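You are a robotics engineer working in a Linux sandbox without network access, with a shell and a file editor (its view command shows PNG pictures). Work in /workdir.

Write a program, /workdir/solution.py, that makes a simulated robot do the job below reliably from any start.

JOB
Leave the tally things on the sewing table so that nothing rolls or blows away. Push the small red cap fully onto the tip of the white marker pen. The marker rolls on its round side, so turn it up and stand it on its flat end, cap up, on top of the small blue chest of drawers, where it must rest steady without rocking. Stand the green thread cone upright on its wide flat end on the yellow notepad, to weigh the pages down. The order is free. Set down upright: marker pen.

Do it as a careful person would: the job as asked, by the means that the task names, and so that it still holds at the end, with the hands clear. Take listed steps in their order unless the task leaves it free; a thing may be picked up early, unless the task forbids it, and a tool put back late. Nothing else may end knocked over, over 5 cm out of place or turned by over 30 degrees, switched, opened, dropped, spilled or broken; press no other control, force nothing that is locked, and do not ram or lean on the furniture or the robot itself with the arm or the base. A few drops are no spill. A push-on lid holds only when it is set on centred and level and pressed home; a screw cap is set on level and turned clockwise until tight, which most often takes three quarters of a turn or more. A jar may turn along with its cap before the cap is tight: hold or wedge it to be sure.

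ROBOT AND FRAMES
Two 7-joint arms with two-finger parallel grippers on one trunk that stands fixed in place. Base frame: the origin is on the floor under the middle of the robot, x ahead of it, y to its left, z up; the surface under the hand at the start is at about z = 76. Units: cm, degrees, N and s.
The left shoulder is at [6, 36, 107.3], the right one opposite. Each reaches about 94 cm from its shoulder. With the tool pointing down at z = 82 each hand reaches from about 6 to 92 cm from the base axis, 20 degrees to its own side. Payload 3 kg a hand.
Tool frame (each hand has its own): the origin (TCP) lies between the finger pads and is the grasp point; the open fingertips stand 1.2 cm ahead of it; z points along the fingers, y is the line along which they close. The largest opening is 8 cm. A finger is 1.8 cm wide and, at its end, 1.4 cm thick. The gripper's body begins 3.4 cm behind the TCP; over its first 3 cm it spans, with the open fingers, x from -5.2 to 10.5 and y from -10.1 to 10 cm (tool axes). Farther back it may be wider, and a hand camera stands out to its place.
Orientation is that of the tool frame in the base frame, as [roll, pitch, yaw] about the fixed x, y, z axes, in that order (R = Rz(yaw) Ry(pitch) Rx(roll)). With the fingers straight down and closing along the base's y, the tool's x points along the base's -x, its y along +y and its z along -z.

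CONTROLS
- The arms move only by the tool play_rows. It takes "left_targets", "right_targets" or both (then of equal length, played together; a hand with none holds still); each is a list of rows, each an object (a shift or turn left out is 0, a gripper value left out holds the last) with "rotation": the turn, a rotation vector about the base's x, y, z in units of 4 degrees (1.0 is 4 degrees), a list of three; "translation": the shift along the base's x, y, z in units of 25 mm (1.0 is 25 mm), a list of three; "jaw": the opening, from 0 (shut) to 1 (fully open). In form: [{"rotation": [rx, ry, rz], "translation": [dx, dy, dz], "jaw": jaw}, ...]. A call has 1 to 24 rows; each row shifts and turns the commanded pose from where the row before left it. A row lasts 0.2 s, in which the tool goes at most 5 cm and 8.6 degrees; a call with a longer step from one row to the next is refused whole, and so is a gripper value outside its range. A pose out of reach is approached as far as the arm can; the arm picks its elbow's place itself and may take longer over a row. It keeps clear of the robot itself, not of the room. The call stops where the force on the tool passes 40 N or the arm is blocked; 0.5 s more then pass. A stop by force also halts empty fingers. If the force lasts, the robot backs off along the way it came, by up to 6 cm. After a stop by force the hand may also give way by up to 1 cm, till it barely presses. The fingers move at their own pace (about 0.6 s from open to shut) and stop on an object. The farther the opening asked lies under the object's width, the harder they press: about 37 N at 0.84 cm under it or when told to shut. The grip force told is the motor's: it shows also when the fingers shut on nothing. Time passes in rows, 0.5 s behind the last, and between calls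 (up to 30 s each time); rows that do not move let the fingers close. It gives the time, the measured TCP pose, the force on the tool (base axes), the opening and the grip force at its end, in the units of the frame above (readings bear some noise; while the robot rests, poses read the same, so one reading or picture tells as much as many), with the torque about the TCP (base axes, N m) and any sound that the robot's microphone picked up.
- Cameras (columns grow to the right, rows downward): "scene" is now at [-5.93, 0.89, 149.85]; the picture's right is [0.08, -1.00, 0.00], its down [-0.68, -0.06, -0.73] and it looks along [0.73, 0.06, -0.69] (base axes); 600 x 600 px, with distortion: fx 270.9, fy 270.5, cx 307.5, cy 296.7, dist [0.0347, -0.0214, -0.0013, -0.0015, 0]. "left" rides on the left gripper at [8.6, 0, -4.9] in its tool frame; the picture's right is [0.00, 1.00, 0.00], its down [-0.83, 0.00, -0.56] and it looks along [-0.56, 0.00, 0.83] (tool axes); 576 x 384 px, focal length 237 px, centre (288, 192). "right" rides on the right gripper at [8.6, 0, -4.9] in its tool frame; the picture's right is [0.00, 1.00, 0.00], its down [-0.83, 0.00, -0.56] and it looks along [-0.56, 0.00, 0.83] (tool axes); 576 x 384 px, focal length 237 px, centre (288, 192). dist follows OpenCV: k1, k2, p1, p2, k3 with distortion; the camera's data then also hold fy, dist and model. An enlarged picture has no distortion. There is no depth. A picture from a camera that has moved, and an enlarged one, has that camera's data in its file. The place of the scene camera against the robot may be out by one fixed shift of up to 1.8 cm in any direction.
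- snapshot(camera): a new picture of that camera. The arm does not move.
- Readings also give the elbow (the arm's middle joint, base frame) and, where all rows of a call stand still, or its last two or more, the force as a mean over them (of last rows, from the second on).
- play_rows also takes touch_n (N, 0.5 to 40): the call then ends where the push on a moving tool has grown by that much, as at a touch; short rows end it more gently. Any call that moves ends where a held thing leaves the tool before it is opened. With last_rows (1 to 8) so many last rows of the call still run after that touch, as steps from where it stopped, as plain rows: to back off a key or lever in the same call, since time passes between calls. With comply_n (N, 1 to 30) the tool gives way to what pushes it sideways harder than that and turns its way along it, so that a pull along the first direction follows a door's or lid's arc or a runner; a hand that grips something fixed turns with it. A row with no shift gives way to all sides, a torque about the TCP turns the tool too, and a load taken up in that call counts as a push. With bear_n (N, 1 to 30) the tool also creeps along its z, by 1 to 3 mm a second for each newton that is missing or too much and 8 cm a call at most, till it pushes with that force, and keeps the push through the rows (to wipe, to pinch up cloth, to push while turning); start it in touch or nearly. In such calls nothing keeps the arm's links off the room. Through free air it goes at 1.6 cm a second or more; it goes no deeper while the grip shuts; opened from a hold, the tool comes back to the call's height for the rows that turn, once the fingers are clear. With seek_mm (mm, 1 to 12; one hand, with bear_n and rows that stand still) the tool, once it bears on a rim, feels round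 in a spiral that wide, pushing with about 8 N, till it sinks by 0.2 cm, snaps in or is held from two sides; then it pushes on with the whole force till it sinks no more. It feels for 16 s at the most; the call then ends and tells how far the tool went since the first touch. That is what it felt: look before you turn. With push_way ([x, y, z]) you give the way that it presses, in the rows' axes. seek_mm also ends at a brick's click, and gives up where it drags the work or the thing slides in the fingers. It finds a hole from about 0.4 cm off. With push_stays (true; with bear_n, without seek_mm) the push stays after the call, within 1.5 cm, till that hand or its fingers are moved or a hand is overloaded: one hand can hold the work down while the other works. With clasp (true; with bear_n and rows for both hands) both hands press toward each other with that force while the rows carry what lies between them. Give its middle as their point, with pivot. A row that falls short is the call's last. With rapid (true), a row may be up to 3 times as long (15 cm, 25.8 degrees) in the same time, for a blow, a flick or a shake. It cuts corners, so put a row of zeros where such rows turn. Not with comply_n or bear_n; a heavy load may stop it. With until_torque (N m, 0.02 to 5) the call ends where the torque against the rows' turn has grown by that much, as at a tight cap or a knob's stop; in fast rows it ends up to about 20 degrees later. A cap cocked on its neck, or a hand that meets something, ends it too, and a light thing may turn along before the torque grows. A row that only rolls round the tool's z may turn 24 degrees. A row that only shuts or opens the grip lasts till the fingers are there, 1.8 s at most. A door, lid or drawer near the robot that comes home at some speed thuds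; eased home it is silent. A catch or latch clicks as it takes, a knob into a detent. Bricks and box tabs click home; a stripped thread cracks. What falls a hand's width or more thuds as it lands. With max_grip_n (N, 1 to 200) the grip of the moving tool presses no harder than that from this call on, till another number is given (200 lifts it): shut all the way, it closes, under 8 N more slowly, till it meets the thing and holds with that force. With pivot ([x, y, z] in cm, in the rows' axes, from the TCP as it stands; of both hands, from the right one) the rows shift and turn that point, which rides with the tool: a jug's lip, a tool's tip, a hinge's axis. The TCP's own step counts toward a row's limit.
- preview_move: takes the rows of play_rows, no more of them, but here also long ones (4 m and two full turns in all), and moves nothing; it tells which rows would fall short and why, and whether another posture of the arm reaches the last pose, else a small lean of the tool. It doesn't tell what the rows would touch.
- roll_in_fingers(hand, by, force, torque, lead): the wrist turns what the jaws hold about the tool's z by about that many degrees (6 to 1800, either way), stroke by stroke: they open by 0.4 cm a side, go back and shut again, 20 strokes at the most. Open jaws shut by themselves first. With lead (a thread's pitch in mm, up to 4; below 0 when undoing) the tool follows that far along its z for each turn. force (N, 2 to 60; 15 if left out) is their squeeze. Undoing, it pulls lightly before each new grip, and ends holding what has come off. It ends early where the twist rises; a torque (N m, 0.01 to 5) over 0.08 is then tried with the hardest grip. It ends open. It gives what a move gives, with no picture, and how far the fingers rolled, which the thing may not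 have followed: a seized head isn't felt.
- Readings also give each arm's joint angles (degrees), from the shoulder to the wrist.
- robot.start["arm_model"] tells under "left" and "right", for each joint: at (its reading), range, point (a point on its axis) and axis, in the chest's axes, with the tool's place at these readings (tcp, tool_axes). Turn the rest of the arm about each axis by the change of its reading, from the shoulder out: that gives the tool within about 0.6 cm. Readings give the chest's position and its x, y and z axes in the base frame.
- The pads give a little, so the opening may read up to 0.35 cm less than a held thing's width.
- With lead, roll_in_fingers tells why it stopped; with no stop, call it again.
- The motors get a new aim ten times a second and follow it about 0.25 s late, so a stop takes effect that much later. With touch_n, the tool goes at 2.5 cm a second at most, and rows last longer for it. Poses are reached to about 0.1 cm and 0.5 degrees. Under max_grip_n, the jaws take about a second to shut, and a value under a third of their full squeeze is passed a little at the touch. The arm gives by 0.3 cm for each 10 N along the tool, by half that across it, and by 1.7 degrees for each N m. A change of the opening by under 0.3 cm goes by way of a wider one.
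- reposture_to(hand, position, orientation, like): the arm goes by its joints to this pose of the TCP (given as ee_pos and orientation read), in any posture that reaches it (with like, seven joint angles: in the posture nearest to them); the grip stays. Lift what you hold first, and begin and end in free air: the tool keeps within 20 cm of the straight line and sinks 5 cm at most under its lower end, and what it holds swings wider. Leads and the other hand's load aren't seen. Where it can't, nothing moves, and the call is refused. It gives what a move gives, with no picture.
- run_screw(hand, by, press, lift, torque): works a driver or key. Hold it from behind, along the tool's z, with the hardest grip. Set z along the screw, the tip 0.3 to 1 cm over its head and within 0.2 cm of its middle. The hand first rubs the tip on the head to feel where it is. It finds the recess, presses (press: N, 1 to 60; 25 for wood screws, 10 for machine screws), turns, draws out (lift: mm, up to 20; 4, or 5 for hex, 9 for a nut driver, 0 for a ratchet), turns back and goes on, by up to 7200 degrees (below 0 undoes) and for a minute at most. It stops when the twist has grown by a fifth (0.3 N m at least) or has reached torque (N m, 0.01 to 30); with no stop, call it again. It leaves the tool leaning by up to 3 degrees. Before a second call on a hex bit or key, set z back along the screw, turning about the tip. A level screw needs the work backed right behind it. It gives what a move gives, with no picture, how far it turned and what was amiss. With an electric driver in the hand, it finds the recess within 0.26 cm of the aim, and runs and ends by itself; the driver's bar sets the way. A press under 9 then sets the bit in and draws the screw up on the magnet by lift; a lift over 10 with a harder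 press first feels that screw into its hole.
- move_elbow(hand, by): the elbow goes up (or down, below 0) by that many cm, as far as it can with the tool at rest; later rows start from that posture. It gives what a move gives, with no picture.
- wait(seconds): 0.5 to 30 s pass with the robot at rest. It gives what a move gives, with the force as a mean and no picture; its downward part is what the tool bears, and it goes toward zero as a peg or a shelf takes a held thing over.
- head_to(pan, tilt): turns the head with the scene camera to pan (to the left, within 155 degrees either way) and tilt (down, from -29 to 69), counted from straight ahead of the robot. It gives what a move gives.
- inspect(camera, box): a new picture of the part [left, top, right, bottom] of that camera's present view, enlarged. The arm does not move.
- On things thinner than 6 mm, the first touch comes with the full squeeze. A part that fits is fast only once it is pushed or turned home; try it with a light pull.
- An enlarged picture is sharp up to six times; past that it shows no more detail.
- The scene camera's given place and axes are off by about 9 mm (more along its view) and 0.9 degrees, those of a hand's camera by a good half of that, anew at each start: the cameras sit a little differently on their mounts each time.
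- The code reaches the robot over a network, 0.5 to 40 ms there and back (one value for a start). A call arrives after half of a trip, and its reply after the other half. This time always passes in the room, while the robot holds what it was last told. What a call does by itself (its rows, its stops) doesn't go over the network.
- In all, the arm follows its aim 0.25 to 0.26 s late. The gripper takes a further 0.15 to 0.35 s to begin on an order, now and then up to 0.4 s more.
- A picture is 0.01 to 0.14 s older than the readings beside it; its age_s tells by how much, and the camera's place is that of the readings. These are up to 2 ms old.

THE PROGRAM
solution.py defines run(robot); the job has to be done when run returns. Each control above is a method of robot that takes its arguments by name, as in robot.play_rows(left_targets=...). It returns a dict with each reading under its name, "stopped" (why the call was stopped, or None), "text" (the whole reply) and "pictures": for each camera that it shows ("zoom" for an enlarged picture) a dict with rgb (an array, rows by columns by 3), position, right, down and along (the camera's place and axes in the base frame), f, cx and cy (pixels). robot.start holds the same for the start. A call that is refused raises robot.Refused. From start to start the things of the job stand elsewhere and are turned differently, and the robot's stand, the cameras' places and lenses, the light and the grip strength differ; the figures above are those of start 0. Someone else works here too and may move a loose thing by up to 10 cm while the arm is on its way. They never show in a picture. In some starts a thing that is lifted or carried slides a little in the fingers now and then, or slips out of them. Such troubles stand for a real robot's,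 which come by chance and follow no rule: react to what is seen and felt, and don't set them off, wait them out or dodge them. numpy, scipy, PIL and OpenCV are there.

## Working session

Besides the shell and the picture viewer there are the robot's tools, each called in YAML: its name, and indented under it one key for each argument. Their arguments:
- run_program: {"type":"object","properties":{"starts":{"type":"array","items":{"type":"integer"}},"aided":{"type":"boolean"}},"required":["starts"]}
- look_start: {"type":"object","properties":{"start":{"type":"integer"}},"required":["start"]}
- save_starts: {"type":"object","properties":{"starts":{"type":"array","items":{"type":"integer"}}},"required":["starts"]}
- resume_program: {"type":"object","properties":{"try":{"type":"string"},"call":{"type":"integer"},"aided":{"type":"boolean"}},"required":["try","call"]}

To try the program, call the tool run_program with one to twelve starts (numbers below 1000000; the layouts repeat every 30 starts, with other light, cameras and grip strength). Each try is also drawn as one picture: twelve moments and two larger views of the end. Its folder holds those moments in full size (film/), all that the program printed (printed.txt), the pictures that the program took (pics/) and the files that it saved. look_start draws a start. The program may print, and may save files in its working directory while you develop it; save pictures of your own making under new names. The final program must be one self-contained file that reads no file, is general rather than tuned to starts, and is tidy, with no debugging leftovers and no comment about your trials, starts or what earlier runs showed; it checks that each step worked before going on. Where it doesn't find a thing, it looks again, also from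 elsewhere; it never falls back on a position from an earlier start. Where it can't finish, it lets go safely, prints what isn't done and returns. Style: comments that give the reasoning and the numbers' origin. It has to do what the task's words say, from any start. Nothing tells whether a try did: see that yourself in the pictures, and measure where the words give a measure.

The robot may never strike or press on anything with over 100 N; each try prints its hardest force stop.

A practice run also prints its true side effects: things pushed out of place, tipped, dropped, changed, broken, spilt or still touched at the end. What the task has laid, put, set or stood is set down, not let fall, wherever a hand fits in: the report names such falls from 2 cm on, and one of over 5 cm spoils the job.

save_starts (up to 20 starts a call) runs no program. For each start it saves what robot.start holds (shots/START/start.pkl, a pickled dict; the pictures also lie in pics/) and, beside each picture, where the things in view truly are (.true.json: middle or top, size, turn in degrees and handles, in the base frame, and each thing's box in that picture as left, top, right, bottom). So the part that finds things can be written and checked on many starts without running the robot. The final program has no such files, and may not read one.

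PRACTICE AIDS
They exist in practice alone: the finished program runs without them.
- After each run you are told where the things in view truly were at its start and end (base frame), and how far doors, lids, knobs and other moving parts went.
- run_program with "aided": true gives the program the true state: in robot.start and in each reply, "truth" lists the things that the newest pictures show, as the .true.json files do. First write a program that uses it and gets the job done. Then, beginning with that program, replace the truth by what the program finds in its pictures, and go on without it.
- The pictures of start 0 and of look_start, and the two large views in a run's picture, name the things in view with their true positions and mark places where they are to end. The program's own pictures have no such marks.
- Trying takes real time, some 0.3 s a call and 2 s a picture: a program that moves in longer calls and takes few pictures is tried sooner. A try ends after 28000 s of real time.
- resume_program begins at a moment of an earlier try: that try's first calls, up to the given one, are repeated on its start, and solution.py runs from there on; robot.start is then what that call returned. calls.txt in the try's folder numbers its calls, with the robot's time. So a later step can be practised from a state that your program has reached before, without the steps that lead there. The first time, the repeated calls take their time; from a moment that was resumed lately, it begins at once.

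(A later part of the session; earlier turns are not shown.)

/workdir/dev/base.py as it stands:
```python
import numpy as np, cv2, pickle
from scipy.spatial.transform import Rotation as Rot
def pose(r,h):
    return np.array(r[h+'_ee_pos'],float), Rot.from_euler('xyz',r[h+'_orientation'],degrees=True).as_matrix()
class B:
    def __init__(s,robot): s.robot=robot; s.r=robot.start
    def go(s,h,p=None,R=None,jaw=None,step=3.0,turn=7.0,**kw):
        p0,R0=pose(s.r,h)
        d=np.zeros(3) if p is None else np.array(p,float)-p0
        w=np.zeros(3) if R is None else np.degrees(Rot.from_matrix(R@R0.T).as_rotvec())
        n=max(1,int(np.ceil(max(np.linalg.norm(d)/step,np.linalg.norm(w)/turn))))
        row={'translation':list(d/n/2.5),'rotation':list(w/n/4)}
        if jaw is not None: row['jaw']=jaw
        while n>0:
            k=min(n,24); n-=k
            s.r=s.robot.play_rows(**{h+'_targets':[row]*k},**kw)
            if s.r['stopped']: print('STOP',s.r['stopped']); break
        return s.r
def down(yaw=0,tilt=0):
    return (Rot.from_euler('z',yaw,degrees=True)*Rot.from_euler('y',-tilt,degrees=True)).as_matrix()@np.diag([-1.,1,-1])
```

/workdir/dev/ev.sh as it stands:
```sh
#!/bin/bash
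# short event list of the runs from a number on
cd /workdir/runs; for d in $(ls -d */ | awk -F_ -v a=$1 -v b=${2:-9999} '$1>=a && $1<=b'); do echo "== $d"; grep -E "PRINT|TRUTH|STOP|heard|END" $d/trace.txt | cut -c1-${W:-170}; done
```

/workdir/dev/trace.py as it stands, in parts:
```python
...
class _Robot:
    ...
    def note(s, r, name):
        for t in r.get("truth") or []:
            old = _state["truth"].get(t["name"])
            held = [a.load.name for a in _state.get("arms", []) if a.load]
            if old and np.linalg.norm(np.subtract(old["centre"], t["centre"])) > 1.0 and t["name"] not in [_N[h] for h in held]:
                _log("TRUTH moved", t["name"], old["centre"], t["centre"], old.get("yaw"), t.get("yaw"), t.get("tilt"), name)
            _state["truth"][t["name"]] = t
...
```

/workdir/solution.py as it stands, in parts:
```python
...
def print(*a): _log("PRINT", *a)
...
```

```bash
cd /workdir; dev/ev.sh 16
```

```text
== 016_start1/
[57 58s] TRUTH moved spare presser foot [74.9, 12.6, 78.1] [79.9, 16.1, 78.1] 176.0 126.0 0 snapshot
[58 58s] TRUTH moved spare presser foot [79.9, 16.1, 78.1] [74.9, 12.6, 78.1] 126.0 176.0 0 inspect
[58 58s] TRUTH moved spare presser foot [74.9, 12.6, 78.1] [79.9, 16.1, 78.1] 176.0 126.0 0 inspect
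[59 62s] TRUTH moved spare presser foot [79.9, 16.1, 78.1] [74.9, 12.6, 78.1] 126.0 176.0 0 play_rows
[59 62s] TRUTH moved spare presser foot [74.9, 12.6, 78.1] [79.9, 16.1, 78.1] 176.0 126.0 0 play_rows
[63 64s] TRUTH moved spare presser foot [79.9, 16.1, 78.1] [74.9, 12.6, 78.1] 126.0 176.0 0 snapshot
[63 64s] TRUTH moved spare presser foot [74.9, 12.6, 78.1] [79.9, 16.1, 78.1] 176.0 126.0 0 snapshot
[64 64s] TRUTH moved spare presser foot [79.9, 16.1, 78.1] [74.9, 12.6, 78.1] 126.0 176.0 0 inspect
[64 64s] TRUTH moved spare presser foot [74.9, 12.6, 78.1] [79.9, 16.1, 78.1] 176.0 126.0 0 inspect
[65 67s] TRUTH moved spare presser foot [79.9, 16.1, 78.1] [74.9, 12.6, 78.1] 126.0 176.0 0 play_rows
[65 67s] TRUTH moved spare presser foot [74.9, 12.6, 78.1] [79.9, 16.1, 78.1] 176.0 126.0 0 play_rows
[80 86s] TRUTH moved binding strip [107.7, 21.0, 76.3] [108.7, 22.4, 76.3] None None None play_rows
[80 86s] TRUTH moved binding strip [108.7, 22.4, 76.3] [110.5, 21.0, 76.6] None None None play_rows
[80 86s] TRUTH moved binding strip [110.5, 21.0, 76.6] [111.4, 22.6, 76.2] None None None play_rows
[81 86s] TRUTH moved binding strip [111.4, 22.6, 76.2] [107.7, 21.0, 76.3] None None None snapshot
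[81 86s] TRUTH moved binding strip [107.7, 21.0, 76.3] [108.7, 22.4, 76.3] None None None snapshot
[81 86s] TRUTH moved binding strip [108.7, 22.4, 76.3] [110.5, 21.0, 76.6] None None None snapshot
[81 86s] PRINT Setback: the chest is not where it was
[82 88s] TRUTH moved binding strip [110.5, 21.0, 76.6] [107.7, 21.0, 76.3] None None None play_rows
[82 88s] TRUTH moved binding strip [107.7, 21.0, 76.3] [108.7, 22.4, 76.3] None None None play_rows
[82 88s] TRUTH moved binding strip [108.7, 22.4, 76.3] [110.5, 21.0, 76.6] None None None play_rows
[83 88s] TRUTH moved binding strip [110.5, 21.0, 76.6] [107.7, 21.0, 76.3] None None None snapshot
[95 109s] PRINT Setback: the chest is not where it was
[109 131s] PRINT Setback: the chest is not where it was
[123 153s] PRINT Setback: the chest is not where it was
[137 174s] PRINT Setback: the chest is not where it was
[151 196s] PRINT Setback: the chest is not where it was
[155 198s] TRUTH moved binding strip [107.7, 21.0, 76.3] [108.7, 22.4, 76.3] None None None inspect
[156 200s] TRUTH moved binding strip [108.7, 22.4, 76.3] [107.7, 21.0, 76.3] None None None play_rows
[156 200s] TRUTH moved binding strip [107.7, 21.0, 76.3] [108.7, 22.4, 76.3] None None None play_rows
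[163 216s] TRUTH moved binding strip [108.7, 22.4, 76.3] [107.7, 21.0, 76.3] None None None play_rows
[165 218s] PRINT Setback: the chest is not where it was
[179 240s] PRINT Setback: the chest is not where it was
[193 263s] PRINT Setback: the chest is not where it was
[207 284s] PRINT Setback: the chest is not where it was
[210 293s] END real 361
== 016_start2/
[35 40s] PRINT Setback: the pad is not where it was
[38 42s] TRUTH moved spare presser foot [81.0, 2.3, 78.1] [81.0, 8.3, 78.1] -129.0 -179.0 0 inspect
[39 44s] TRUTH moved spare presser foot [81.0, 8.3, 78.1] [81.0, 2.3, 78.1] -179.0 -129.0 0 play_rows
[39 44s] TRUTH moved spare presser foot [81.0, 2.3, 78.1] [81.0, 8.3, 78.1] -129.0 -179.0 0 play_rows
[44 51s] STOP stopped in row 11 (right hand): the held thing left the tool; the commanded pose is now the measured one
[44 51s] PRINT Setback: the cone slipped out of the fingers
[56 66s] PRINT Setback: the right arm finds no free way
[61 71s] PRINT Setback: the right arm finds no free way
[66 76s] PRINT Setback: the right arm finds no free way
[71 81s] PRINT Setback: the right arm finds no free way
[76 86s] PRINT Setback: the right arm finds no free way
[81 91s] PRINT Setback: the right arm finds no free way
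[86 96s] PRINT Setback: the right arm finds no free way
[91 100s] PRINT Setback: the right arm finds no free way
[102 116s] TRUTH moved spare presser foot [81.0, 8.3, 78.1] [81.0, 2.3, 78.1] -179.0 -129.0 0 snapshot
[103 116s] TRUTH moved spare presser foot [81.0, 2.3, 78.1] [81.0, 8.3, 78.1] -129.0 -179.0 0 inspect
[103 116s] TRUTH moved spare presser foot [81.0, 8.3, 78.1] [81.0, 2.3, 78.1] -179.0 -129.0 0 inspect
[104 119s] TRUTH moved spare presser foot [81.0, 2.3, 78.1] [81.0, 8.3, 78.1] -129.0 -179.0 0 play_rows
[104 119s] TRUTH moved spare presser foot [81.0, 8.3, 78.1] [81.0, 2.3, 78.1] -179.0 -129.0 0 play_rows
[105 119s] TRUTH moved spare presser foot [81.0, 2.3, 78.1] [81.0, 8.3, 78.1] -129.0 -179.0 0 snapshot
[105 119s] TRUTH moved spare presser foot [81.0, 8.3, 78.1] [81.0, 2.3, 78.1] -179.0 -129.0 0 snapshot
[106 119s] TRUTH moved spare presser foot [81.0, 2.3, 78.1] [81.0, 8.3, 78.1] -129.0 -179.0 0 inspect
[106 119s] TRUTH moved spare presser foot [81.0, 8.3, 78.1] [81.0, 2.3, 78.1] -179.0 -129.0 0 inspect
[107 123s] TRUTH moved spare presser foot [81.0, 2.3, 78.1] [81.0, 8.3, 78.1] -129.0 -179.0 0 play_rows
[107 123s] TRUTH moved spare presser foot [81.0, 8.3, 78.1] [81.0, 2.3, 78.1] -179.0 -129.0 0 play_rows
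[121 143s] TRUTH moved binding strip [112.7, 16.0, 76.3] [113.7, 17.4, 76.3] None None None play_rows
[121 143s] TRUTH moved binding strip [113.7, 17.4, 76.3] [115.5, 16.0, 76.6] None None None play_rows
[122 143s] TRUTH moved binding strip [115.5, 16.0, 76.6] [112.7, 16.0, 76.3] None None None snapshot
[122 143s] TRUTH moved binding strip [112.7, 16.0, 76.3] [115.5, 16.0, 76.6] None None None snapshot
[122 143s] TRUTH moved binding strip [115.5, 16.0, 76.6] [116.4, 17.6, 76.2] None None None snapshot
[122 143s] TRUTH moved binding strip [116.4, 17.6, 76.2] [118.0, 16.6, 76.2] None None None snapshot
[123 143s] TRUTH moved binding strip [118.0, 16.6, 76.2] [112.7, 16.0, 76.3] None None None snapshot
[123 143s] TRUTH moved binding strip [112.7, 16.0, 76.3] [115.5, 16.0, 76.6] None None None snapshot
[123 143s] TRUTH moved binding strip [115.5, 16.0, 76.6] [116.4, 17.6, 76.2] None None None snapshot
[123 143s] TRUTH moved binding strip [116.4, 17.6, 76.2] [118.0, 16.6, 76.2] None None None snapshot
[124 144s] TRUTH moved binding strip [118.0, 16.6, 76.2] [112.7, 16.0, 76.3] None None None play_rows
[124 144s] TRUTH moved binding strip [112.7, 16.0, 76.3] [115.5, 16.0, 76.6] None None None play_rows
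[124 144s] TRUTH moved binding strip [115.5, 16.0, 76.6] [116.4, 17.6, 76.2] None None None play_rows
[124 144s] TRUTH moved binding strip [116.4, 17.6, 76.2] [118.0, 16.6, 76.2] None None None play_rows
[125 144s] TRUTH moved binding strip [118.0, 16.6, 76.2] [112.7, 16.0, 76.3] None None None snapshot
[125 144s] TRUTH moved binding strip [112.7, 16.0, 76.3] [115.5, 16.0, 76.6] None None None snapshot
[125 144s] TRUTH moved binding strip [115.5, 16.0, 76.6] [116.4, 17.6, 76.2] None None None snapshot
[125 144s] TRUTH moved binding strip [116.4, 17.6, 76.2] [118.0, 16.6, 76.2] None None None snapshot
[126 146s] TRUTH moved binding strip [118.0, 16.6, 76.2] [112.7, 16.0, 76.3] None None None play_rows
[126 146s] TRUTH moved binding strip [112.7, 16.0, 76.3] [115.5, 16.0, 76.6] None None None play_rows
[126 146s] TRUTH moved binding strip [115.5, 16.0, 76.6] [116.4, 17.6, 76.2] None None None play_rows
[126 146s] TRUTH moved binding strip [116.4, 17.6, 76.2] [118.0, 16.6, 76.2] None None None play_rows
[127 148s] TRUTH moved binding strip [118.0, 16.6, 76.2] [112.7, 16.0, 76.3] None None None play_rows
[127 148s] TRUTH moved binding strip [112.7, 16.0, 76.3] [115.5, 16.0, 76.6] None None None play_rows
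[127 148s] TRUTH moved binding strip [115.5, 16.0, 76.6] [116.4, 17.6, 76.2] None None None play_rows
[127 148s] TRUTH moved binding strip [116.4, 17.6, 76.2] [118.0, 16.6, 76.2] None None None play_rows
[128 149s] TRUTH moved binding strip [118.0, 16.6, 76.2] [112.7, 16.0, 76.3] None None None play_rows
[128 149s] TRUTH moved binding strip [112.7, 16.0, 76.3] [115.5, 16.0, 76.6] None None None play_rows
[128 149s] TRUTH moved binding strip [115.5, 16.0, 76.6] [116.4, 17.6, 76.2] None None None play_rows
[128 149s] TRUTH moved binding strip [116.4, 17.6, 76.2] [118.0, 16.6, 76.2] None None None play_rows
[129 151s] TRUTH moved binding strip [118.0, 16.6, 76.2] [112.7, 16.0, 76.3] None None None play_rows
[129 151s] TRUTH moved binding strip [112.7, 16.0, 76.3] [115.5, 16.0, 76.6] None None None play_rows
[130 151s] TRUTH moved binding strip [115.5, 16.0, 76.6] [112.7, 16.0, 76.3] None None None snapshot
[130 151s] TRUTH moved binding strip [112.7, 16.0, 76.3] [113.7, 17.4, 76.3] None None None snapshot
[130 151s] TRUTH moved binding strip [113.7, 17.4, 76.3] [115.5, 16.0, 76.6] None None None snapshot
[131 151s] TRUTH moved binding strip [115.5, 16.0, 76.6] [112.7, 16.0, 76.3] None None None inspect
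[131 151s] TRUTH moved binding strip [112.7, 16.0, 76.3] [113.7, 17.4, 76.3] None None None inspect
[131 151s] TRUTH moved binding strip [113.7, 17.4, 76.3] [115.5, 16.0, 76.6] None None None inspect
[132 152s] TRUTH moved binding strip [115.5, 16.0, 76.6] [112.7, 16.0, 76.3] None None None play_rows
[132 152s] TRUTH moved binding strip [112.7, 16.0, 76.3] [113.7, 17.4, 76.3] None None None play_rows
[132 152s] TRUTH moved binding strip [113.7, 17.4, 76.3] [115.5, 16.0, 76.6] None None None play_rows
[134 158s] TRUTH moved spare presser foot [81.0, 2.3, 78.1] [81.0, 8.3, 78.1] -129.0 -179.0 0 snapshot
[134 158s] TRUTH moved spare presser foot [81.0, 8.3, 78.1] [81.0, 2.3, 78.1] -179.0 -129.0 0 snapshot
[135 158s] TRUTH moved spare presser foot [81.0, 2.3, 78.1] [81.0, 8.3, 78.1] -129.0 -179.0 0 inspect
[135 158s] TRUTH moved spare presser foot [81.0, 8.3, 78.1] [81.0, 2.3, 78.1] -179.0 -129.0 0 inspect
[136 160s] TRUTH moved spare presser foot [81.0, 2.3, 78.1] [81.0, 8.3, 78.1] -129.0 -179.0 0 play_rows
[136 160s] TRUTH moved spare presser foot [81.0, 8.3, 78.1] [81.0, 2.3, 78.1] -179.0 -129.0 0 play_rows
[145 173s] TRUTH moved binding strip [115.5, 16.0, 76.6] [112.7, 16.0, 76.3] None None None play_rows
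[146 173s] TRUTH moved binding strip [112.7, 16.0, 76.3] [113.7, 17.4, 76.3] None None None snapshot
[147 173s] TRUTH moved binding strip [113.7, 17.4, 76.3] [112.7, 16.0, 76.3] None None None inspect
[147 173s] TRUTH moved binding strip [112.7, 16.0, 76.3] [113.7, 17.4, 76.3] None None None inspect
[148 173s] TRUTH moved binding strip [113.7, 17.4, 76.3] [112.7, 16.0, 76.3] None None None snapshot
[148 173s] TRUTH moved binding strip [112.7, 16.0, 76.3] [113.7, 17.4, 76.3] None None None snapshot
[149 173s] TRUTH moved binding strip [113.7, 17.4, 76.3] [112.7, 16.0, 76.3] None None None inspect
[149 173s] TRUTH moved binding strip [112.7, 16.0, 76.3] [113.7, 17.4, 76.3] None None None inspect
[150 175s] TRUTH moved binding strip [113.7, 17.4, 76.3] [112.7, 16.0, 76.3] None None None play_rows
[150 175s] TRUTH moved binding strip [112.7, 16.0, 76.3] [113.7, 17.4, 76.3] None None None play_rows
[151 177s] TRUTH moved binding strip [113.7, 17.4, 76.3] [112.7, 16.0, 76.3] None None None play_rows
[151 177s] TRUTH moved binding strip [112.7, 16.0, 76.3] [113.7, 17.4, 76.3] None None None play_rows
[152 178s] TRUTH moved binding strip [113.7, 17.4, 76.3] [112.7, 16.0, 76.3] None None None play_rows
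[152 178s] TRUTH moved binding strip [112.7, 16.0, 76.3] [113.7, 17.4, 76.3] None None None play_rows
[153 181s] TRUTH moved binding strip [113.7, 17.4, 76.3] [112.7, 16.0, 76.3] None None None play_rows
[153 181s] TRUTH moved binding strip [112.7, 16.0, 76.3] [113.7, 17.4, 76.3] None None None play_rows
[154 181s] TRUTH moved binding strip [113.7, 17.4, 76.3] [112.7, 16.0, 76.3] None None None play_rows
[154 181s] TRUTH moved binding strip [112.7, 16.0, 76.3] [113.7, 17.4, 76.3] None None None play_rows
[155 183s] TRUTH moved binding strip [113.7, 17.4, 76.3] [112.7, 16.0, 76.3] None None None play_rows
[155 183s] TRUTH moved binding strip [112.7, 16.0, 76.3] [113.7, 17.4, 76.3] None None None play_rows
[156 185s] TRUTH moved binding strip [113.7, 17.4, 76.3] [112.7, 16.0, 76.3] None None None play_rows
[156 185s] TRUTH moved binding strip [112.7, 16.0, 76.3] [113.7, 17.4, 76.3] None None None play_rows
[157 186s] TRUTH moved binding strip [113.7, 17.4, 76.3] [112.7, 16.0, 76.3] None None None play_rows
[157 186s] TRUTH moved binding strip [112.7, 16.0, 76.3] [113.7, 17.4, 76.3] None None None play_rows
[158 188s] TRUTH moved binding strip [113.7, 17.4, 76.3] [112.7, 16.0, 76.3] None None None play_rows
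[158 188s] TRUTH moved binding strip [112.7, 16.0, 76.3] [113.7, 17.4, 76.3] None None None play_rows
[159 189s] TRUTH moved binding strip [113.7, 17.4, 76.3] [112.7, 16.0, 76.3] None None None play_rows
[159 189s] TRUTH moved binding strip [112.7, 16.0, 76.3] [113.7, 17.4, 76.3] None None None play_rows
[160 191s] TRUTH moved binding strip [113.7, 17.4, 76.3] [112.7, 16.0, 76.3] None None None play_rows
[160 191s] TRUTH moved binding strip [112.7, 16.0, 76.3] [113.7, 17.4, 76.3] None None None play_rows
[161 192s] TRUTH moved binding strip [113.7, 17.4, 76.3] [112.7, 16.0, 76.3] None None None play_rows
[161 192s] TRUTH moved binding strip [112.7, 16.0, 76.3] [113.7, 17.4, 76.3] None None None play_rows
[162 194s] TRUTH moved binding strip [113.7, 17.4, 76.3] [112.7, 16.0, 76.3] None None None play_rows
[162 194s] TRUTH moved binding strip [112.7, 16.0, 76.3] [113.7, 17.4, 76.3] None None None play_rows
[162 194s] PRINT hook [ 0.01 -0.1  -0.16 -0.37 -0.59]
[163 195s] TRUTH moved binding strip [113.7, 17.4, 76.3] [112.7, 16.0, 76.3] None None None play_rows
[163 195s] TRUTH moved binding strip [112.7, 16.0, 76.3] [113.7, 17.4, 76.3] None None None play_rows
[164 199s] TRUTH moved binding strip [113.7, 17.4, 76.3] [112.7, 16.0, 76.3] None None None play_rows
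[164 199s] TRUTH moved binding strip [112.7, 16.0, 76.3] [113.7, 17.4, 76.3] None None None play_rows
[164 199s] PRINT deep -2.3460240964200665
[165 202s] TRUTH moved binding strip [113.7, 17.4, 76.3] [112.7, 16.0, 76.3] None None None play_rows
[165 202s] TRUTH moved binding strip [112.7, 16.0, 76.3] [113.7, 17.4, 76.3] None None None play_rows
[165 202s] heard: snap
[166 204s] TRUTH moved binding strip [113.7, 17.4, 76.3] [112.7, 16.0, 76.3] None None None play_rows
[166 204s] TRUTH moved binding strip [112.7, 16.0, 76.3] [113.7, 17.4, 76.3] None None None play_rows
[169 206s] PRINT Setback: the capped marker is not where it was
[180 218s] END real 267
== 016_start3/
[75 80s] heard: thud
[75 80s] STOP stopped in row 11 (left hand): the held thing left the tool; the commanded pose is now the measured one
[75 80s] PRINT Setback: the marker slipped out of the fingers
[83 88s] PRINT Setback: the left arm finds no free way
[88 92s] PRINT Setback: the left arm finds no free way
[93 96s] PRINT Setback: the left arm finds no free way
[98 101s] PRINT Setback: the left arm finds no free way
[103 105s] PRINT Setback: the left arm finds no free way
< truncated lines 168-250 >
...0s] TRUTH moved binding strip [110.5, 21.0, 76.6] [107.7, 21.1, 76.3] None None None snapshot
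[146 170s] TRUTH moved binding strip [107.7, 21.1, 76.3] [108.7, 22.4, 76.3] None None None snapshot
[146 170s] TRUTH moved binding strip [108.7, 22.4, 76.3] [110.5, 21.0, 76.6] None None None snapshot
[147 170s] TRUTH moved binding strip [110.5, 21.0, 76.6] [107.7, 21.1, 76.3] None None None inspect
[147 170s] TRUTH moved binding strip [107.7, 21.1, 76.3] [108.7, 22.4, 76.3] None None None inspect
[147 170s] TRUTH moved binding strip [108.7, 22.4, 76.3] [110.5, 21.0, 76.6] None None None inspect
[148 170s] TRUTH moved binding strip [110.5, 21.0, 76.6] [107.7, 21.1, 76.3] None None None snapshot
[148 170s] TRUTH moved binding strip [107.7, 21.1, 76.3] [108.7, 22.4, 76.3] None None None snapshot
[148 170s] TRUTH moved binding strip [108.7, 22.4, 76.3] [110.5, 21.0, 76.6] None None None snapshot
[149 170s] TRUTH moved binding strip [110.5, 21.0, 76.6] [107.7, 21.1, 76.3] None None None inspect
[149 170s] TRUTH moved binding strip [107.7, 21.1, 76.3] [108.7, 22.4, 76.3] None None None inspect
[149 170s] TRUTH moved binding strip [108.7, 22.4, 76.3] [110.5, 21.0, 76.6] None None None inspect
[150 172s] TRUTH moved binding strip [110.5, 21.0, 76.6] [107.7, 21.1, 76.3] None None None play_rows
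[150 172s] TRUTH moved binding strip [107.7, 21.1, 76.3] [108.7, 22.4, 76.3] None None None play_rows
[150 172s] TRUTH moved binding strip [108.7, 22.4, 76.3] [110.5, 21.0, 76.6] None None None play_rows
[151 174s] TRUTH moved binding strip [110.5, 21.0, 76.6] [107.7, 21.1, 76.3] None None None play_rows
[151 174s] TRUTH moved binding strip [107.7, 21.1, 76.3] [108.7, 22.4, 76.3] None None None play_rows
[151 174s] TRUTH moved binding strip [108.7, 22.4, 76.3] [110.5, 21.0, 76.6] None None None play_rows
[152 176s] TRUTH moved binding strip [110.5, 21.0, 76.6] [107.7, 21.1, 76.3] None None None play_rows
[152 176s] TRUTH moved binding strip [107.7, 21.1, 76.3] [108.7, 22.4, 76.3] None None None play_rows
[152 176s] TRUTH moved binding strip [108.7, 22.4, 76.3] [110.5, 21.0, 76.6] None None None play_rows
[153 178s] TRUTH moved binding strip [110.5, 21.0, 76.6] [107.7, 21.1, 76.3] None None None play_rows
[153 178s] TRUTH moved binding strip [107.7, 21.1, 76.3] [108.7, 22.4, 76.3] None None None play_rows
[153 178s] TRUTH moved binding strip [108.7, 22.4, 76.3] [110.5, 21.0, 76.6] None None None play_rows
[154 179s] TRUTH moved binding strip [110.5, 21.0, 76.6] [107.7, 21.1, 76.3] None None None play_rows
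[154 179s] TRUTH moved binding strip [107.7, 21.1, 76.3] [108.7, 22.4, 76.3] None None None play_rows
[154 179s] TRUTH moved binding strip [108.7, 22.4, 76.3] [110.5, 21.0, 76.6] None None None play_rows
[155 181s] TRUTH moved binding strip [110.5, 21.0, 76.6] [107.7, 21.1, 76.3] None None None play_rows
[155 181s] TRUTH moved binding strip [107.7, 21.1, 76.3] [108.7, 22.4, 76.3] None None None play_rows
[155 181s] TRUTH moved binding strip [108.7, 22.4, 76.3] [110.5, 21.0, 76.6] None None None play_rows
[156 182s] TRUTH moved binding strip [110.5, 21.0, 76.6] [107.7, 21.1, 76.3] None None None play_rows
[156 182s] TRUTH moved binding strip [107.7, 21.1, 76.3] [108.7, 22.4, 76.3] None None None play_rows
[156 182s] TRUTH moved binding strip [108.7, 22.4, 76.3] [110.5, 21.0, 76.6] None None None play_rows
[157 184s] TRUTH moved binding strip [110.5, 21.0, 76.6] [107.7, 21.1, 76.3] None None None play_rows
[157 184s] TRUTH moved binding strip [107.7, 21.1, 76.3] [108.7, 22.4, 76.3] None None None play_rows
[157 184s] TRUTH moved binding strip [108.7, 22.4, 76.3] [110.5, 21.0, 76.6] None None None play_rows
[158 186s] TRUTH moved binding strip [110.5, 21.0, 76.6] [107.7, 21.1, 76.3] None None None play_rows
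[158 186s] TRUTH moved binding strip [107.7, 21.1, 76.3] [108.7, 22.4, 76.3] None None None play_rows
[158 186s] TRUTH moved binding strip [108.7, 22.4, 76.3] [110.5, 21.0, 76.6] None None None play_rows
[159 187s] TRUTH moved binding strip [110.5, 21.0, 76.6] [107.7, 21.1, 76.3] None None None play_rows
[159 187s] TRUTH moved binding strip [107.7, 21.1, 76.3] [108.7, 22.4, 76.3] None None None play_rows
[159 187s] TRUTH moved binding strip [108.7, 22.4, 76.3] [110.5, 21.0, 76.6] None None None play_rows
[160 189s] TRUTH moved binding strip [110.5, 21.0, 76.6] [107.7, 21.1, 76.3] None None None play_rows
[160 189s] TRUTH moved binding strip [107.7, 21.1, 76.3] [108.7, 22.4, 76.3] None None None play_rows
[160 189s] TRUTH moved binding strip [108.7, 22.4, 76.3] [110.5, 21.0, 76.6] None None None play_rows
[161 190s] TRUTH moved binding strip [110.5, 21.0, 76.6] [107.7, 21.1, 76.3] None None None play_rows
[161 190s] TRUTH moved binding strip [107.7, 21.1, 76.3] [108.7, 22.4, 76.3] None None None play_rows
[161 190s] TRUTH moved binding strip [108.7, 22.4, 76.3] [110.5, 21.0, 76.6] None None None play_rows
[162 192s] TRUTH moved binding strip [110.5, 21.0, 76.6] [107.7, 21.1, 76.3] None None None play_rows
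[162 192s] TRUTH moved binding strip [107.7, 21.1, 76.3] [108.7, 22.4, 76.3] None None None play_rows
[162 192s] TRUTH moved binding strip [108.7, 22.4, 76.3] [110.5, 21.0, 76.6] None None None play_rows
[162 192s] PRINT hook [-0.17 -0.22 -0.35 -0.59 -0.9 ]
[163 192s] TRUTH moved binding strip [110.5, 21.0, 76.6] [107.7, 21.1, 76.3] None None None play_rows
[163 192s] TRUTH moved binding strip [107.7, 21.1, 76.3] [108.7, 22.4, 76.3] None None None play_rows
[163 192s] TRUTH moved binding strip [108.7, 22.4, 76.3] [110.5, 21.0, 76.6] None None None play_rows
[164 196s] TRUTH moved binding strip [110.5, 21.0, 76.6] [107.7, 21.1, 76.3] None None None play_rows
[164 196s] TRUTH moved binding strip [107.7, 21.1, 76.3] [108.7, 22.4, 76.3] None None None play_rows
[164 196s] TRUTH moved binding strip [108.7, 22.4, 76.3] [110.5, 21.0, 76.6] None None None play_rows
[164 196s] PRINT deep -2.4207869889856113
[165 199s] TRUTH moved binding strip [110.5, 21.0, 76.6] [107.7, 21.1, 76.3] None None None play_rows
[165 199s] TRUTH moved binding strip [107.7, 21.1, 76.3] [108.7, 22.4, 76.3] None None None play_rows
[165 199s] TRUTH moved binding strip [108.7, 22.4, 76.3] [110.5, 21.0, 76.6] None None None play_rows
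[165 199s] heard: snap
[166 200s] TRUTH moved binding strip [110.5, 21.0, 76.6] [107.7, 21.1, 76.3] None None None play_rows
[166 200s] TRUTH moved binding strip [107.7, 21.1, 76.3] [108.7, 22.4, 76.3] None None None play_rows
[166 200s] TRUTH moved binding strip [108.7, 22.4, 76.3] [110.5, 21.0, 76.6] None None None play_rows
[167 202s] TRUTH moved binding strip [110.5, 21.0, 76.6] [107.7, 21.1, 76.3] None None None play_rows
[167 202s] TRUTH moved binding strip [107.7, 21.1, 76.3] [108.7, 22.4, 76.3] None None None play_rows
[169 202s] TRUTH moved binding strip [108.7, 22.4, 76.3] [107.7, 21.1, 76.3] None None None inspect
[169 202s] TRUTH moved binding strip [107.7, 21.1, 76.3] [108.7, 22.4, 76.3] None None None inspect
[170 206s] END real 257
== 016_start5/
[38 41s] STOP stopped in row 7 (right hand): the held thing left the tool; the commanded pose is now the measured one
[38 41s] PRINT Setback: the cone slipped out of the fingers
[55 60s] PRINT Setback: the cone is not between the fingers
[67 79s] PRINT Setback: the cone is not between the fingers
[79 96s] PRINT Setback: the cone is not between the fingers
[91 114s] PRINT Setback: the cone is not between the fingers
[103 132s] PRINT Setback: the cone is not between the fingers
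[115 150s] PRINT Setback: the cone is not between the fingers
[127 169s] PRINT Setback: the cone is not between the fingers
[139 189s] PRINT Setback: the cone is not between the fingers
[151 208s] PRINT Setback: the cone is not between the fingers
[170 234s] PRINT Setback: the left arm finds no free way
[175 238s] PRINT Setback: the left arm finds no free way
[180 244s] PRINT Setback: the left arm finds no free way
[185 248s] PRINT Setback: the left arm finds no free way
[190 254s] PRINT Setback: the left arm finds no free way
[195 258s] PRINT Setback: the left arm finds no free way
[200 263s] PRINT Setback: the left arm finds no free way
[205 267s] PRINT Setback: the left arm finds no free way
[210 272s] PRINT Setback: the left arm finds no free way
[215 276s] PRINT Setback: the left arm finds no free way
[217 283s] END real 310
== 016_start6/
[34 36s] STOP stopped in row 8 (right hand): the held thing left the tool; the commanded pose is now the measured one
[34 36s] PRINT Setback: the cone slipped out of the fingers
[57 64s] STOP stopped in row 7 (right hand): the held thing left the tool; the commanded pose is now the measured one
[57 64s] PRINT Setback: the cone slipped out of the fingers
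[69 78s] TRUTH moved green thread cone [66.9, -33.3, 82.0] [67.7, -31.3, 82.0] -165.0 -166.0 0 play_rows
[71 78s] TRUTH moved green thread cone [67.9, -30.7, 82.0] [68.8, -28.2, 82.0] -166.0 -165.0 0 inspect
[72 81s] TRUTH moved green thread cone [68.8, -28.2, 82.0] [69.8, -25.7, 82.0] -165.0 -166.0 0 play_rows
[125 143s] TRUTH moved binding strip [112.7, 16.0, 76.3] [113.7, 17.4, 76.3] None None None play_rows
[125 143s] TRUTH moved binding strip [113.7, 17.4, 76.3] [115.5, 16.0, 76.6] None None None play_rows
[125 143s] TRUTH moved binding strip [115.5, 16.0, 76.6] [116.4, 17.6, 76.2] None None None play_rows
[125 143s] TRUTH moved binding strip [116.4, 17.6, 76.2] [119.6, 17.3, 76.1] None None None play_rows
[126 143s] TRUTH moved binding strip [119.6, 17.3, 76.1] [112.7, 16.0, 76.3] None None None snapshot
[126 143s] TRUTH moved binding strip [112.7, 16.0, 76.3] [113.7, 17.4, 76.3] None None None snapshot
[126 143s] TRUTH moved binding strip [113.7, 17.4, 76.3] [115.5, 16.0, 76.6] None None None snapshot
[126 143s] TRUTH moved binding strip [115.5, 16.0, 76.6] [116.4, 17.6, 76.2] None None None snapshot
[127 143s] TRUTH moved binding strip [116.4, 17.6, 76.2] [112.7, 16.0, 76.3] None None None snapshot
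[127 143s] TRUTH moved binding strip [112.7, 16.0, 76.3] [113.7, 17.4, 76.3] None None None snapshot
[127 143s] TRUTH moved binding strip [113.7, 17.4, 76.3] [115.5, 16.0, 76.6] None None None snapshot
[127 143s] TRUTH moved binding strip [115.5, 16.0, 76.6] [116.4, 17.6, 76.2] None None None snapshot
[128 143s] TRUTH moved binding strip [116.4, 17.6, 76.2] [112.7, 16.0, 76.3] None None None inspect
[128 143s] TRUTH moved binding strip [112.7, 16.0, 76.3] [113.7, 17.4, 76.3] None None None inspect
[128 143s] TRUTH moved binding strip [113.7, 17.4, 76.3] [115.5, 16.0, 76.6] None None None inspect
[128 143s] TRUTH moved binding strip [115.5, 16.0, 76.6] [116.4, 17.6, 76.2] None None None inspect
[129 144s] TRUTH moved binding strip [116.4, 17.6, 76.2] [112.7, 16.0, 76.3] None None None play_rows
[129 144s] TRUTH moved binding strip [112.7, 16.0, 76.3] [113.7, 17.4, 76.3] None None None play_rows
[129 144s] TRUTH moved binding strip [113.7, 17.4, 76.3] [115.5, 16.0, 76.6] None None None play_rows
[129 144s] TRUTH moved binding strip [115.5, 16.0, 76.6] [116.4, 17.6, 76.2] None None None play_rows
[130 144s] TRUTH moved binding strip [116.4, 17.6, 76.2] [112.7, 16.0, 76.3] None None None snapshot
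[130 144s] TRUTH moved binding strip [112.7, 16.0, 76.3] [113.7, 17.4, 76.3] None None None snapshot
[130 144s] TRUTH moved binding strip [113.7, 17.4, 76.3] [115.5, 16.0, 76.6] None None None snapshot
[130 144s] TRUTH moved binding strip [115.5, 16.0, 76.6] [116.4, 17.6, 76.2] None None None snapshot
[131 144s] TRUTH moved binding strip [116.4, 17.6, 76.2] [112.7, 16.0, 76.3] None None None inspect
[131 144s] TRUTH moved binding strip [112.7, 16.0, 76.3] [113.7, 17.4, 76.3] None None None inspect
[131 144s] TRUTH moved binding strip [113.7, 17.4, 76.3] [115.5, 16.0, 76.6] None None None inspect
[131 144s] TRUTH moved binding strip [115.5, 16.0, 76.6] [116.4, 17.6, 76.2] None None None inspect
[132 146s] TRUTH moved binding strip [116.4, 17.6, 76.2] [112.7, 16.0, 76.3] None None None play_rows
[132 146s] TRUTH moved binding strip [112.7, 16.0, 76.3] [113.7, 17.4, 76.3] None None None play_rows
[132 146s] TRUTH moved binding strip [113.7, 17.4, 76.3] [115.5, 16.0, 76.6] None None None play_rows
[132 146s] TRUTH moved binding strip [115.5, 16.0, 76.6] [116.4, 17.6, 76.2] None None None play_rows
[133 148s] TRUTH moved binding strip [116.4, 17.6, 76.2] [112.7, 16.0, 76.3] None None None play_rows
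[133 148s] TRUTH moved binding strip [112.7, 16.0, 76.3] [113.7, 17.4, 76.3] None None None play_rows
[133 148s] TRUTH moved binding strip [113.7, 17.4, 76.3] [115.5, 16.0, 76.6] None None None play_rows
[133 148s] TRUTH moved binding strip [115.5, 16.0, 76.6] [116.4, 17.6, 76.2] None None None play_rows
[134 149s] TRUTH moved binding strip [116.4, 17.6, 76.2] [112.7, 16.0, 76.3] None None None play_rows
[134 149s] TRUTH moved binding strip [112.7, 16.0, 76.3] [113.7, 17.4, 76.3] None None None play_rows
[134 149s] TRUTH moved binding strip [113.7, 17.4, 76.3] [115.5, 16.0, 76.6] None None None play_rows
[134 149s] TRUTH moved binding strip [115.5, 16.0, 76.6] [116.4, 17.6, 76.2] None None None play_rows
[135 151s] TRUTH moved binding strip [116.4, 17.6, 76.2] [112.7, 16.0, 76.3] None None None play_rows
[135 151s] TRUTH moved binding strip [112.7, 16.0, 76.3] [113.7, 17.4, 76.3] None None None play_rows
[135 151s] TRUTH moved binding strip [113.7, 17.4, 76.3] [115.5, 16.0, 76.6] None None None play_rows
[136 151s] TRUTH moved binding strip [115.5, 16.0, 76.6] [112.7, 16.0, 76.3] None None None snapshot
[136 151s] TRUTH moved binding strip [112.7, 16.0, 76.3] [113.7, 17.4, 76.3] None None None snapshot
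[136 151s] TRUTH moved binding strip [113.7, 17.4, 76.3] [115.5, 16.0, 76.6] None None None snapshot
[137 151s] TRUTH moved binding strip [115.5, 16.0, 76.6] [112.7, 16.0, 76.3] None None None inspect
[137 151s] TRUTH moved binding strip [112.7, 16.0, 76.3] [113.7, 17.4, 76.3] None None None inspect
[137 151s] TRUTH moved binding strip [113.7, 17.4, 76.3] [115.5, 16.0, 76.6] None None None inspect
[138 152s] TRUTH moved binding strip [115.5, 16.0, 76.6] [112.7, 16.0, 76.3] None None None play_rows
[138 152s] TRUTH moved binding strip [112.7, 16.0, 76.3] [113.7, 17.4, 76.3] None None None play_rows
[138 152s] TRUTH moved binding strip [113.7, 17.4, 76.3] [115.5, 16.0, 76.6] None None None play_rows
[150 171s] heard: thud
[150 171s] STOP stopped in row 9 (left hand): the held thing left the tool; the commanded pose is now the measured one
[150 171s] PRINT Setback: the cap slipped out of the fingers
[160 182s] PRINT Setback: the left arm finds no free way
[165 187s] PRINT Setback: the left arm finds no free way
[170 193s] PRINT Setback: the left arm finds no free way
[175 199s] PRINT Setback: the left arm finds no free way
[180 206s] PRINT Setback: the left arm finds no free way
[185 211s] PRINT Setback: the left arm finds no free way
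[190 217s] PRINT Setback: the left arm finds no free way
[195 223s] PRINT Setback: the left arm finds no free way
[200 230s] PRINT Setback: the left arm finds no free way
[202 236s] END real 287
```

```bash
cd /workdir && sed -i 's/        for t in r.get("truth") or \[\]:/        for t in [t for t in r.get("truth") or [] if t["name"] in _N.values()]:/' dev/trace.py && for d in runs/016*; do sed -i -E '/TRUTH moved (binding|spare)/d' $d/trace.txt; done; cat > dev/tr.sh <<'E'
#!/bin/bash
# trace of one run between two call numbers
awk -v a=$2 -v b=$3 '{n=substr($1,2)+0} n>=a && n<=b' /workdir/runs/$1/trace.txt | sed -E 's/ +/ /g; s/\[ /[/g; s/ \]/]/g' | cut -c1-${W:-190}
E
chmod +x dev/tr.sh; echo S2; dev/tr.sh 016_start2 26 56; echo S3; dev/tr.sh 016_start3 64 83; echo S6;  dev/tr.sh 016_start6 27 90 | grep -v "sight \(pad\|chest\|marker\)"
```

```text
S2
[27 27s] sight cone right [62.84 -40.88 76.] z[0. 0. 1.] h-26 iou 0.94 seen 1.01 | err [0.14 -0.08 0.] true tilt 0 yaw -163.0
[29 32s] feel True [62.93 -40.58 85.08] goal [62.84 -40.88 85.]
[33 35s] load cone [4.41 0.11 7.63] z[-0.55 -0.01 -0.84] h113 tilt 5.1 open 5.31 | err [0.13 -0.14 0.26] true tilt 0 yaw -162.0
[34 40s] go right [94.03 -32.17 89.66] z[0.54 -0.04 -0.84] h177 [7. 64. -8. 56. 4. 28. 6.] 3.6s
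[35 40s] sight pad right None
[35 40s] PRINT Setback: the pad is not where it was
[38 42s] sight pad left [90.19 -42.47 76.] z[0. 0. 1.] h139 iou 0.61 seen 0.62 | err [-4.11 -9.27 0.] true tilt 0 yaw -175.0
[39 44s] go left [32.01 39.95 110.01] z[0.17 0. -0.98] h-180 [2. -66. -9. 166. -9. 70. -1.] 1.6s
[39 44s] mount [-0.15 -0.17 -0.86 -0.22 0.14 -0.02]
[40 47s] go right [81.12 -41.58 110.35] z[0.26 -0.02 -0.96] h176 [2. 28. -8. 79. 4. 58. -2.] 2.4s
[42 47s] sight pad right [94.66 -32.02 76.] z[0. 0. 1.] h-175 iou 0.96 seen 0.73 | err [0.36 1.18 0.] true tilt 0 yaw -175.0
[43 47s] load cone [4.32 0.04 7.66] z[-0.55 -0.01 -0.84] h82 tilt 18.0 open 5.31 | err [0.33 -0.06 0.23] true tilt 13 yaw -95.0
[44 51s] STOP stopped in row 11 (right hand): the held thing left the tool; the commanded pose is now the measured one
[44 51s] PRINT Setback: the cone slipped out of the fingers
[46 53s] sight cone left None
[48 53s] sight cone right None
[49 58s] go left [68.68 16.64 112.38] z[-0. 0. -1.] h-177 [13. 18. 5. 87. -2. 75. 21.] 3.9s
[51 58s] sight cone left [96.64 -31.15 80.2] z[0.91 0.4 -0.1] h-156 iou 0.86 seen 1.01 | err [0.9 0.26 0.17] true tilt 95 yaw -62.0
[52 62s] go left [31.95 39.85 109.74] z[0.18 -0. -0.98] h-180 [1. -66. -9. 166. -8. 69. -1.] 3.4s
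[52 62s] mount [-0.15 -0.17 -0.86 -0.22 0.14 -0.02]
[53 64s] go right [85.8 -32.44 110.1] z[0.27 0.01 -0.96] h-178 [5. 40. -5. 60. 3. 65. -1.] 1.9s
[55 64s] sight pad right [94.62 -32.01 76.] z[0. 0. 1.] h-175 iou 0.94 seen 1.01 | err [0.32 1.19 0.] true tilt 0 yaw -175.0
[56 66s] PRINT Setback: the right arm finds no free way
S3
[65 69s] go left [58.33 33.28 84.52] z[0.39 0.27 -0.88] h-146 [54. 27. -51. 143. -31. -2. 76.] 1.8s
[67 69s] sight marker left [66.83 39.3 76.9] z[-0.83 -0.56 0.] h-146 iou 0.98 seen 0.96 | err [-0.12 -0.02 0.] true tilt 90 yaw 124.0
[69 74s] feel False [61.75 35.97 77.54] goal [61.7 35.82 77.55]
[74 77s] load marker [-4.85 -0. 3.79] z[0.85 0. -0.53] h-27 tilt 86.4 open 1.62 | err [-0.01 -0.01 0.74] true tilt 78 yaw 141.0
[75 80s] heard: thud
[75 80s] STOP stopped in row 11 (left hand): the held thing left the tool; the commanded pose is now the measured one
[75 80s] PRINT Setback: the marker slipped out of the fingers
[78 82s] sight marker left [69.67 40.12 76.9] z[-0.7 -0.72 0.] h-134 iou 0.95 seen 1.02 | err [0.01 0.05 0.] true tilt 90 yaw 136.0
[79 84s] go right [31.98 -40.02 109.96] z[0.17 -0. -0.99] h180 [20. -71. -24. 165. -25. 75. 14.] 0.7s
[79 84s] mount [0.34 0.24 0.07 -0.18 -0.01 -0.28]
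[80 86s] go left [71.95 25.7 110.42] z[0.26 -0.04 -0.97] h171 [3. 12. 6. 103. -2. 50. 1.] 1.8s
[82 86s] sight chest left [79.35 24.53 76.] z[0. 0. 1.] h80 iou 0.97 seen 1.01 | err [-0.05 -0.07 0.] true tilt 0 yaw 80.0
[83 88s] PRINT Setback: the left arm finds no free way
S6
[27 25s] sight cone right [62.91 -33.71 76.] z[0. 0. 1.] h34 iou 0.86 seen 1.01 | err [0.11 -0.11 0.] true tilt 0 yaw -168.0
[29 30s] feel False [62.94 -33.64 84.93] goal [62.91 -33.71 85.]
[33 34s] load cone [1.53 -0.09 8.87] z[-0.17 -0. -0.99] h136 tilt 0.1 open 4.93 | err [0.14 -0.1 -0.08] true tilt 0 yaw -168.0
[34 36s] STOP stopped in row 8 (right hand): the held thing left the tool; the commanded pose is now the measured one
[34 36s] PRINT Setback: the cone slipped out of the fingers
[36 38s] sight cone left None
[37 38s] sight cone right None
[38 41s] go left [68.3 16.69 112.24] z[-0.01 0.01 -1.] h-178 [9. 18. 10. 87. -4. 76. 22.] 2.1s
[39 41s] sight cone left None
[40 43s] go right [68.66 -27.42 112.05] z[0.01 0. -1.] h-172 [35. 15. -30. 94. 8. 73. -5.] 1.5s
[42 43s] sight cone right [65.8 -33.28 76.] z[0. 0. 1.] h-2 iou 0.79 seen 1.01 | err [0.1 0.02 0.] true tilt 0 yaw -166.0
[43 47s] go left [32.28 39.73 109.85] z[0.18 -0. -0.98] h-180 [-3. -65. -6. 166. -4. 68. -4.] 2.5s
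[43 47s] mount [-0.09 0.02 0.79 0.43 0.27 0.1]
[44 48s] go right [78.07 -31.04 110.24] z[0.25 0.02 -0.97] h-176 [30. 26. -32. 87. 16. 57. -9.] 1.3s
[48 54s] go right [64.46 -33.15 92.81] z[0.17 -0.05 -0.98] h163 [41. 18. -38. 126. 13. 31. 12.] 2.8s
[50 54s] sight cone right [65.79 -33.46 76.] z[0. 0. 1.] h-3 iou 0.86 seen 1.01 | err [0.09 -0.16 0.] true tilt 0 yaw -166.0
[52 59s] feel False [65.74 -33.43 84.88] goal [65.79 -33.46 85.]
[56 62s] load cone [1.46 -0.01 8.82] z[-0.17 -0.01 -0.99] h163 tilt 0.4 open 5.19 | err [0.2 -0.13 -0.06] true tilt 0 yaw -166.0
[57 64s] STOP stopped in row 7 (right hand): the held thing left the tool; the commanded pose is now the measured one
[57 64s] PRINT Setback: the cone slipped out of the fingers
[59 66s] sight cone left None
[60 66s] sight cone right None
[61 69s] go left [68.22 16.53 112.08] z[-0. 0. -1.] h163 [11. 18. 7. 88. -2. 75. 2.] 2.3s
[63 69s] sight cone left [67.25 -34.65 76.] z[0. 0. 1.] h-19 iou 0.98 seen 0.67 | err [0.35 -1.35 0.] true tilt 0 yaw -165.0
[64 72s] go left [32.24 39.67 109.87] z[0.18 -0. -0.98] h180 [-3. -65. -5. 166. -4. 69. -4.] 1.8s
[64 72s] mount [-0.09 0.02 0.79 0.43 0.27 0.1]
[65 74s] go right [77.85 -31.24 110.06] z[0.25 0.01 -0.97] h-176 [26. 24. -27. 88. 13. 56. -7.] 1.3s
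[69 78s] TRUTH moved green thread cone [66.9, -33.3, 82.0] [67.7, -31.3, 82.0] -165.0 -166.0 0 play_rows
[69 78s] go right [66.2 -34.06 93.05] z[0.15 -0.1 -0.98] h146 [39. 20. -37. 122. 10. 34. 31.] 1.9s
[71 78s] TRUTH moved green thread cone [67.9, -30.7, 82.0] [68.8, -28.2, 82.0] -166.0 -165.0 0 inspect
[71 78s] sight cone right [68.14 -30.43 76.] z[0. 0. 1.] h-147 iou 0.85 seen 1.01 | err [-0.66 -2.23 0.] true tilt 0 yaw -165.0
[72 81s] TRUTH moved green thread cone [68.8, -28.2, 82.0] [69.8, -25.7, 82.0] -165.0 -166.0 0 play_rows
[72 81s] go right [67.07 -29.42 92.82] z[0.12 -0.12 -0.99] h138 [43. 23. -37. 118. 10. 38. 44.] 1.3s
[74 81s] sight cone right [69.86 -25.74 76.] z[0. 0. 1.] h-3 iou 0.85 seen 1.01 | err [0.06 -0.04 0.] true tilt 0 yaw -166.0
[75 84s] go right [69.3 -24.46 92.82] z[0.08 -0.15 -0.99] h117 [49. 31. -40. 107. 14. 46. 67.] 1.7s
[77 84s] sight cone right [69.9 -25.74 76.] z[0. 0. 1.] h-4 iou 0.86 seen 1.01 | err [0.1 -0.04 0.] true tilt 0 yaw -166.0
[79 89s] feel False [69.95 -25.73 85.17] goal [69.9 -25.74 85.]
[83 92s] load cone [1.62 0.02 8.85] z[-0.19 -0.01 -0.98] h100 tilt 0.9 open 5.22 | err [0.04 -0.15 0.03] true tilt 0 yaw -166.0
[85 97s] go right [86.97 -30.46 89.94] z[0.18 -0.07 -0.98] h160 [18. 58. -23. 60. 17. 55. 18.] 4.7s
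[87 97s] load cone [1.66 -0.1 8.91] z[-0.2 0. -0.98] h91 tilt 0.5 open 5.2 | err [0.14 -0.12 0.08] true tilt 1 yaw -121.0
[89 98s] load cone [1.59 -0.05 8.84] z[-0.19 0. -0.98] h100 tilt 0.4 open 5.2 | err [0.22 -0.07 0.08] true tilt 1 yaw -121.0
```

```bash
cd /workdir && sed -n 27,36p runs/016_start6/calls.txt; (cat dev/base.py; cat <<'E'
def run(robot):
    def say(tag,r):
        t=[t for t in r.get('truth',[]) if t['name']=='green thread cone']
        t=t[0] if t else {}
        print(tag,r['time'],r['right_ee_pos'],'op',r['right_opening'],'g',r['right_grip_force'],'F',r['right_force'],t.get('centre'),t.get('tilt'),(r['stopped'] or '')[:70])
    say('start',robot.start)
    r=robot.play_rows(right_targets=[{'jaw':0}]); say('shut',r)
    r=robot.play_rows(right_targets=[{'translation':[0,0,.3]}]*2); say('lift',r)
    for k in range(14):
        r=robot.play_rows(right_targets=[{'translation':[.6,0,0]}]); say(k,r)
        if r['right_opening']<1: break
E
) > solution.py
```

```text
27 25.6 s inspect
28 27.2 s play_rows
29 30.5 s play_rows
30 30.5 s snapshot
31 32.2 s play_rows
32 33.7 s play_rows
33 33.7 s snapshot
34 36.4 s play_rows
35 38.1 s play_rows
36 38.1 s snapshot
```

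resume_program:
  try: "016_start6"
  call: 30
  aided: true

```text
start 6: the program ran to its end; ended at 44 s after 16 calls; force stops 0; side effects: tally pad was pushed out of place; cone green is still touched; picture: runs/017_start6/film.png
truly, at the start (base frame, cm): marker pen middle [66.9, 25.9, 76.9], turned 124.0 degrees; small parts chest middle [82.9, 10.3, 82.1], turned 5.0 degrees; green thread cone middle [62.8, -33.6, 82.0], turned -168.0 degrees; tally pad middle [86.7, -31.6, 76.4], turned 180.0 degrees; red thread cone middle [78.5, -9.0, 89.0], turned 180.0 degrees; marker cap middle [63.0, 14.8, 78.3], turned 180.0 degrees
truly, at the end (base frame, cm): marker pen middle [66.9, 25.9, 76.9], turned 124.0 degrees; small parts chest middle [82.9, 10.3, 82.1], turned 5.0 degrees; green thread cone middle [83.7, -33.5, 82.0], turned -168.0 degrees; tally pad middle [97.4, -30.9, 76.4], turned -176.0 degrees; red thread cone middle [78.5, -9.0, 89.0], turned 180.0 degrees; hand brush middle [115.0, -12.0, 79.9], turned -176.0 degrees
start 30.4 [62.94, -33.63, 84.96] op 8.03 g 0.2 F [0.5, -0.6, 0.0] [62.8, -33.6, 82.0] 0 
shut 32.3 [62.93, -33.65, 84.95] op 4.92 g 38.3 F [0.9, 0.0, -0.3] [62.8, -33.6, 82.0] 0 
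lift 33.2 [63.04, -33.62, 86.41] op 4.92 g 38.0 F [0.1, -0.3, -1.7] [62.9, -33.6, 83.5] 0 
0 33.9 [64.38, -33.67, 86.36] op 4.92 g 38.0 F [-0.2, 1.7, -1.0] [64.3, -33.6, 83.4] 0 
1 34.6 [65.84, -33.64, 86.5] op 4.92 g 38.0 F [0.5, -0.4, -0.8] [65.7, -33.6, 83.6] 0 
2 35.3 [67.47, -33.62, 86.56] op 4.91 g 0.0 F [-0.1, -0.4, -0.8] [67.2, -33.6, 82.0] 0 
3 36.5 [68.91, -33.66, 86.53] op 4.64 g 37.1 F [-0.2, -1.7, -0.7] [68.6, -33.6, 82.0] 0 
4 37.2 [70.36, -33.58, 86.56] op 4.64 g 38.5 F [-0.9, -0.5, 0.4] [70.1, -33.5, 82.0] 0 
5 38.0 [71.88, -33.59, 86.56] op 4.64 g 37.8 F [-2.2, 1.0, 2.1] [71.6, -33.5, 82.0] 0 
6 38.7 [73.31, -33.6, 86.57] op 4.64 g 37.7 F [-3.3, 0.0, 3.5] [73.0, -33.5, 82.0] 0 
7 39.4 [74.79, -33.64, 86.57] op 4.64 g 37.5 F [-3.7, -0.3, 3.7] [74.5, -33.6, 82.0] 0 
8 40.1 [76.3, -33.55, 86.56] op 4.64 g 37.2 F [-3.3, 0.5, 4.0] [76.0, -33.5, 82.0] 0 
9 40.9 [77.88, -33.56, 86.57] op 4.64 g 37.4 F [-2.3, -1.3, 2.6] [77.6, -33.5, 82.0] 0 
10 41.6 [79.47, -33.64, 86.56] op 4.64 g 37.9 F [-2.9, -0.4, 2.8] [79.2, -33.6, 82.0] 0 
11 42.4 [80.83, -33.59, 86.55] op 4.64 g 37.0 F [-3.8, 0.4, 5.6] [80.5, -33.5, 82.0] 0 
12 43.1 [82.34, -33.6, 86.57] op 4.64 g 37.6 F [-2.9, -0.1, 5.9] [82.1, -33.5, 82.0] 0 
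13 43.8 [83.94, -33.54, 86.55] op 4.64 g 37.2 F [-3.0, -0.9, 4.7] [83.7, -33.5, 82.0] 0
```

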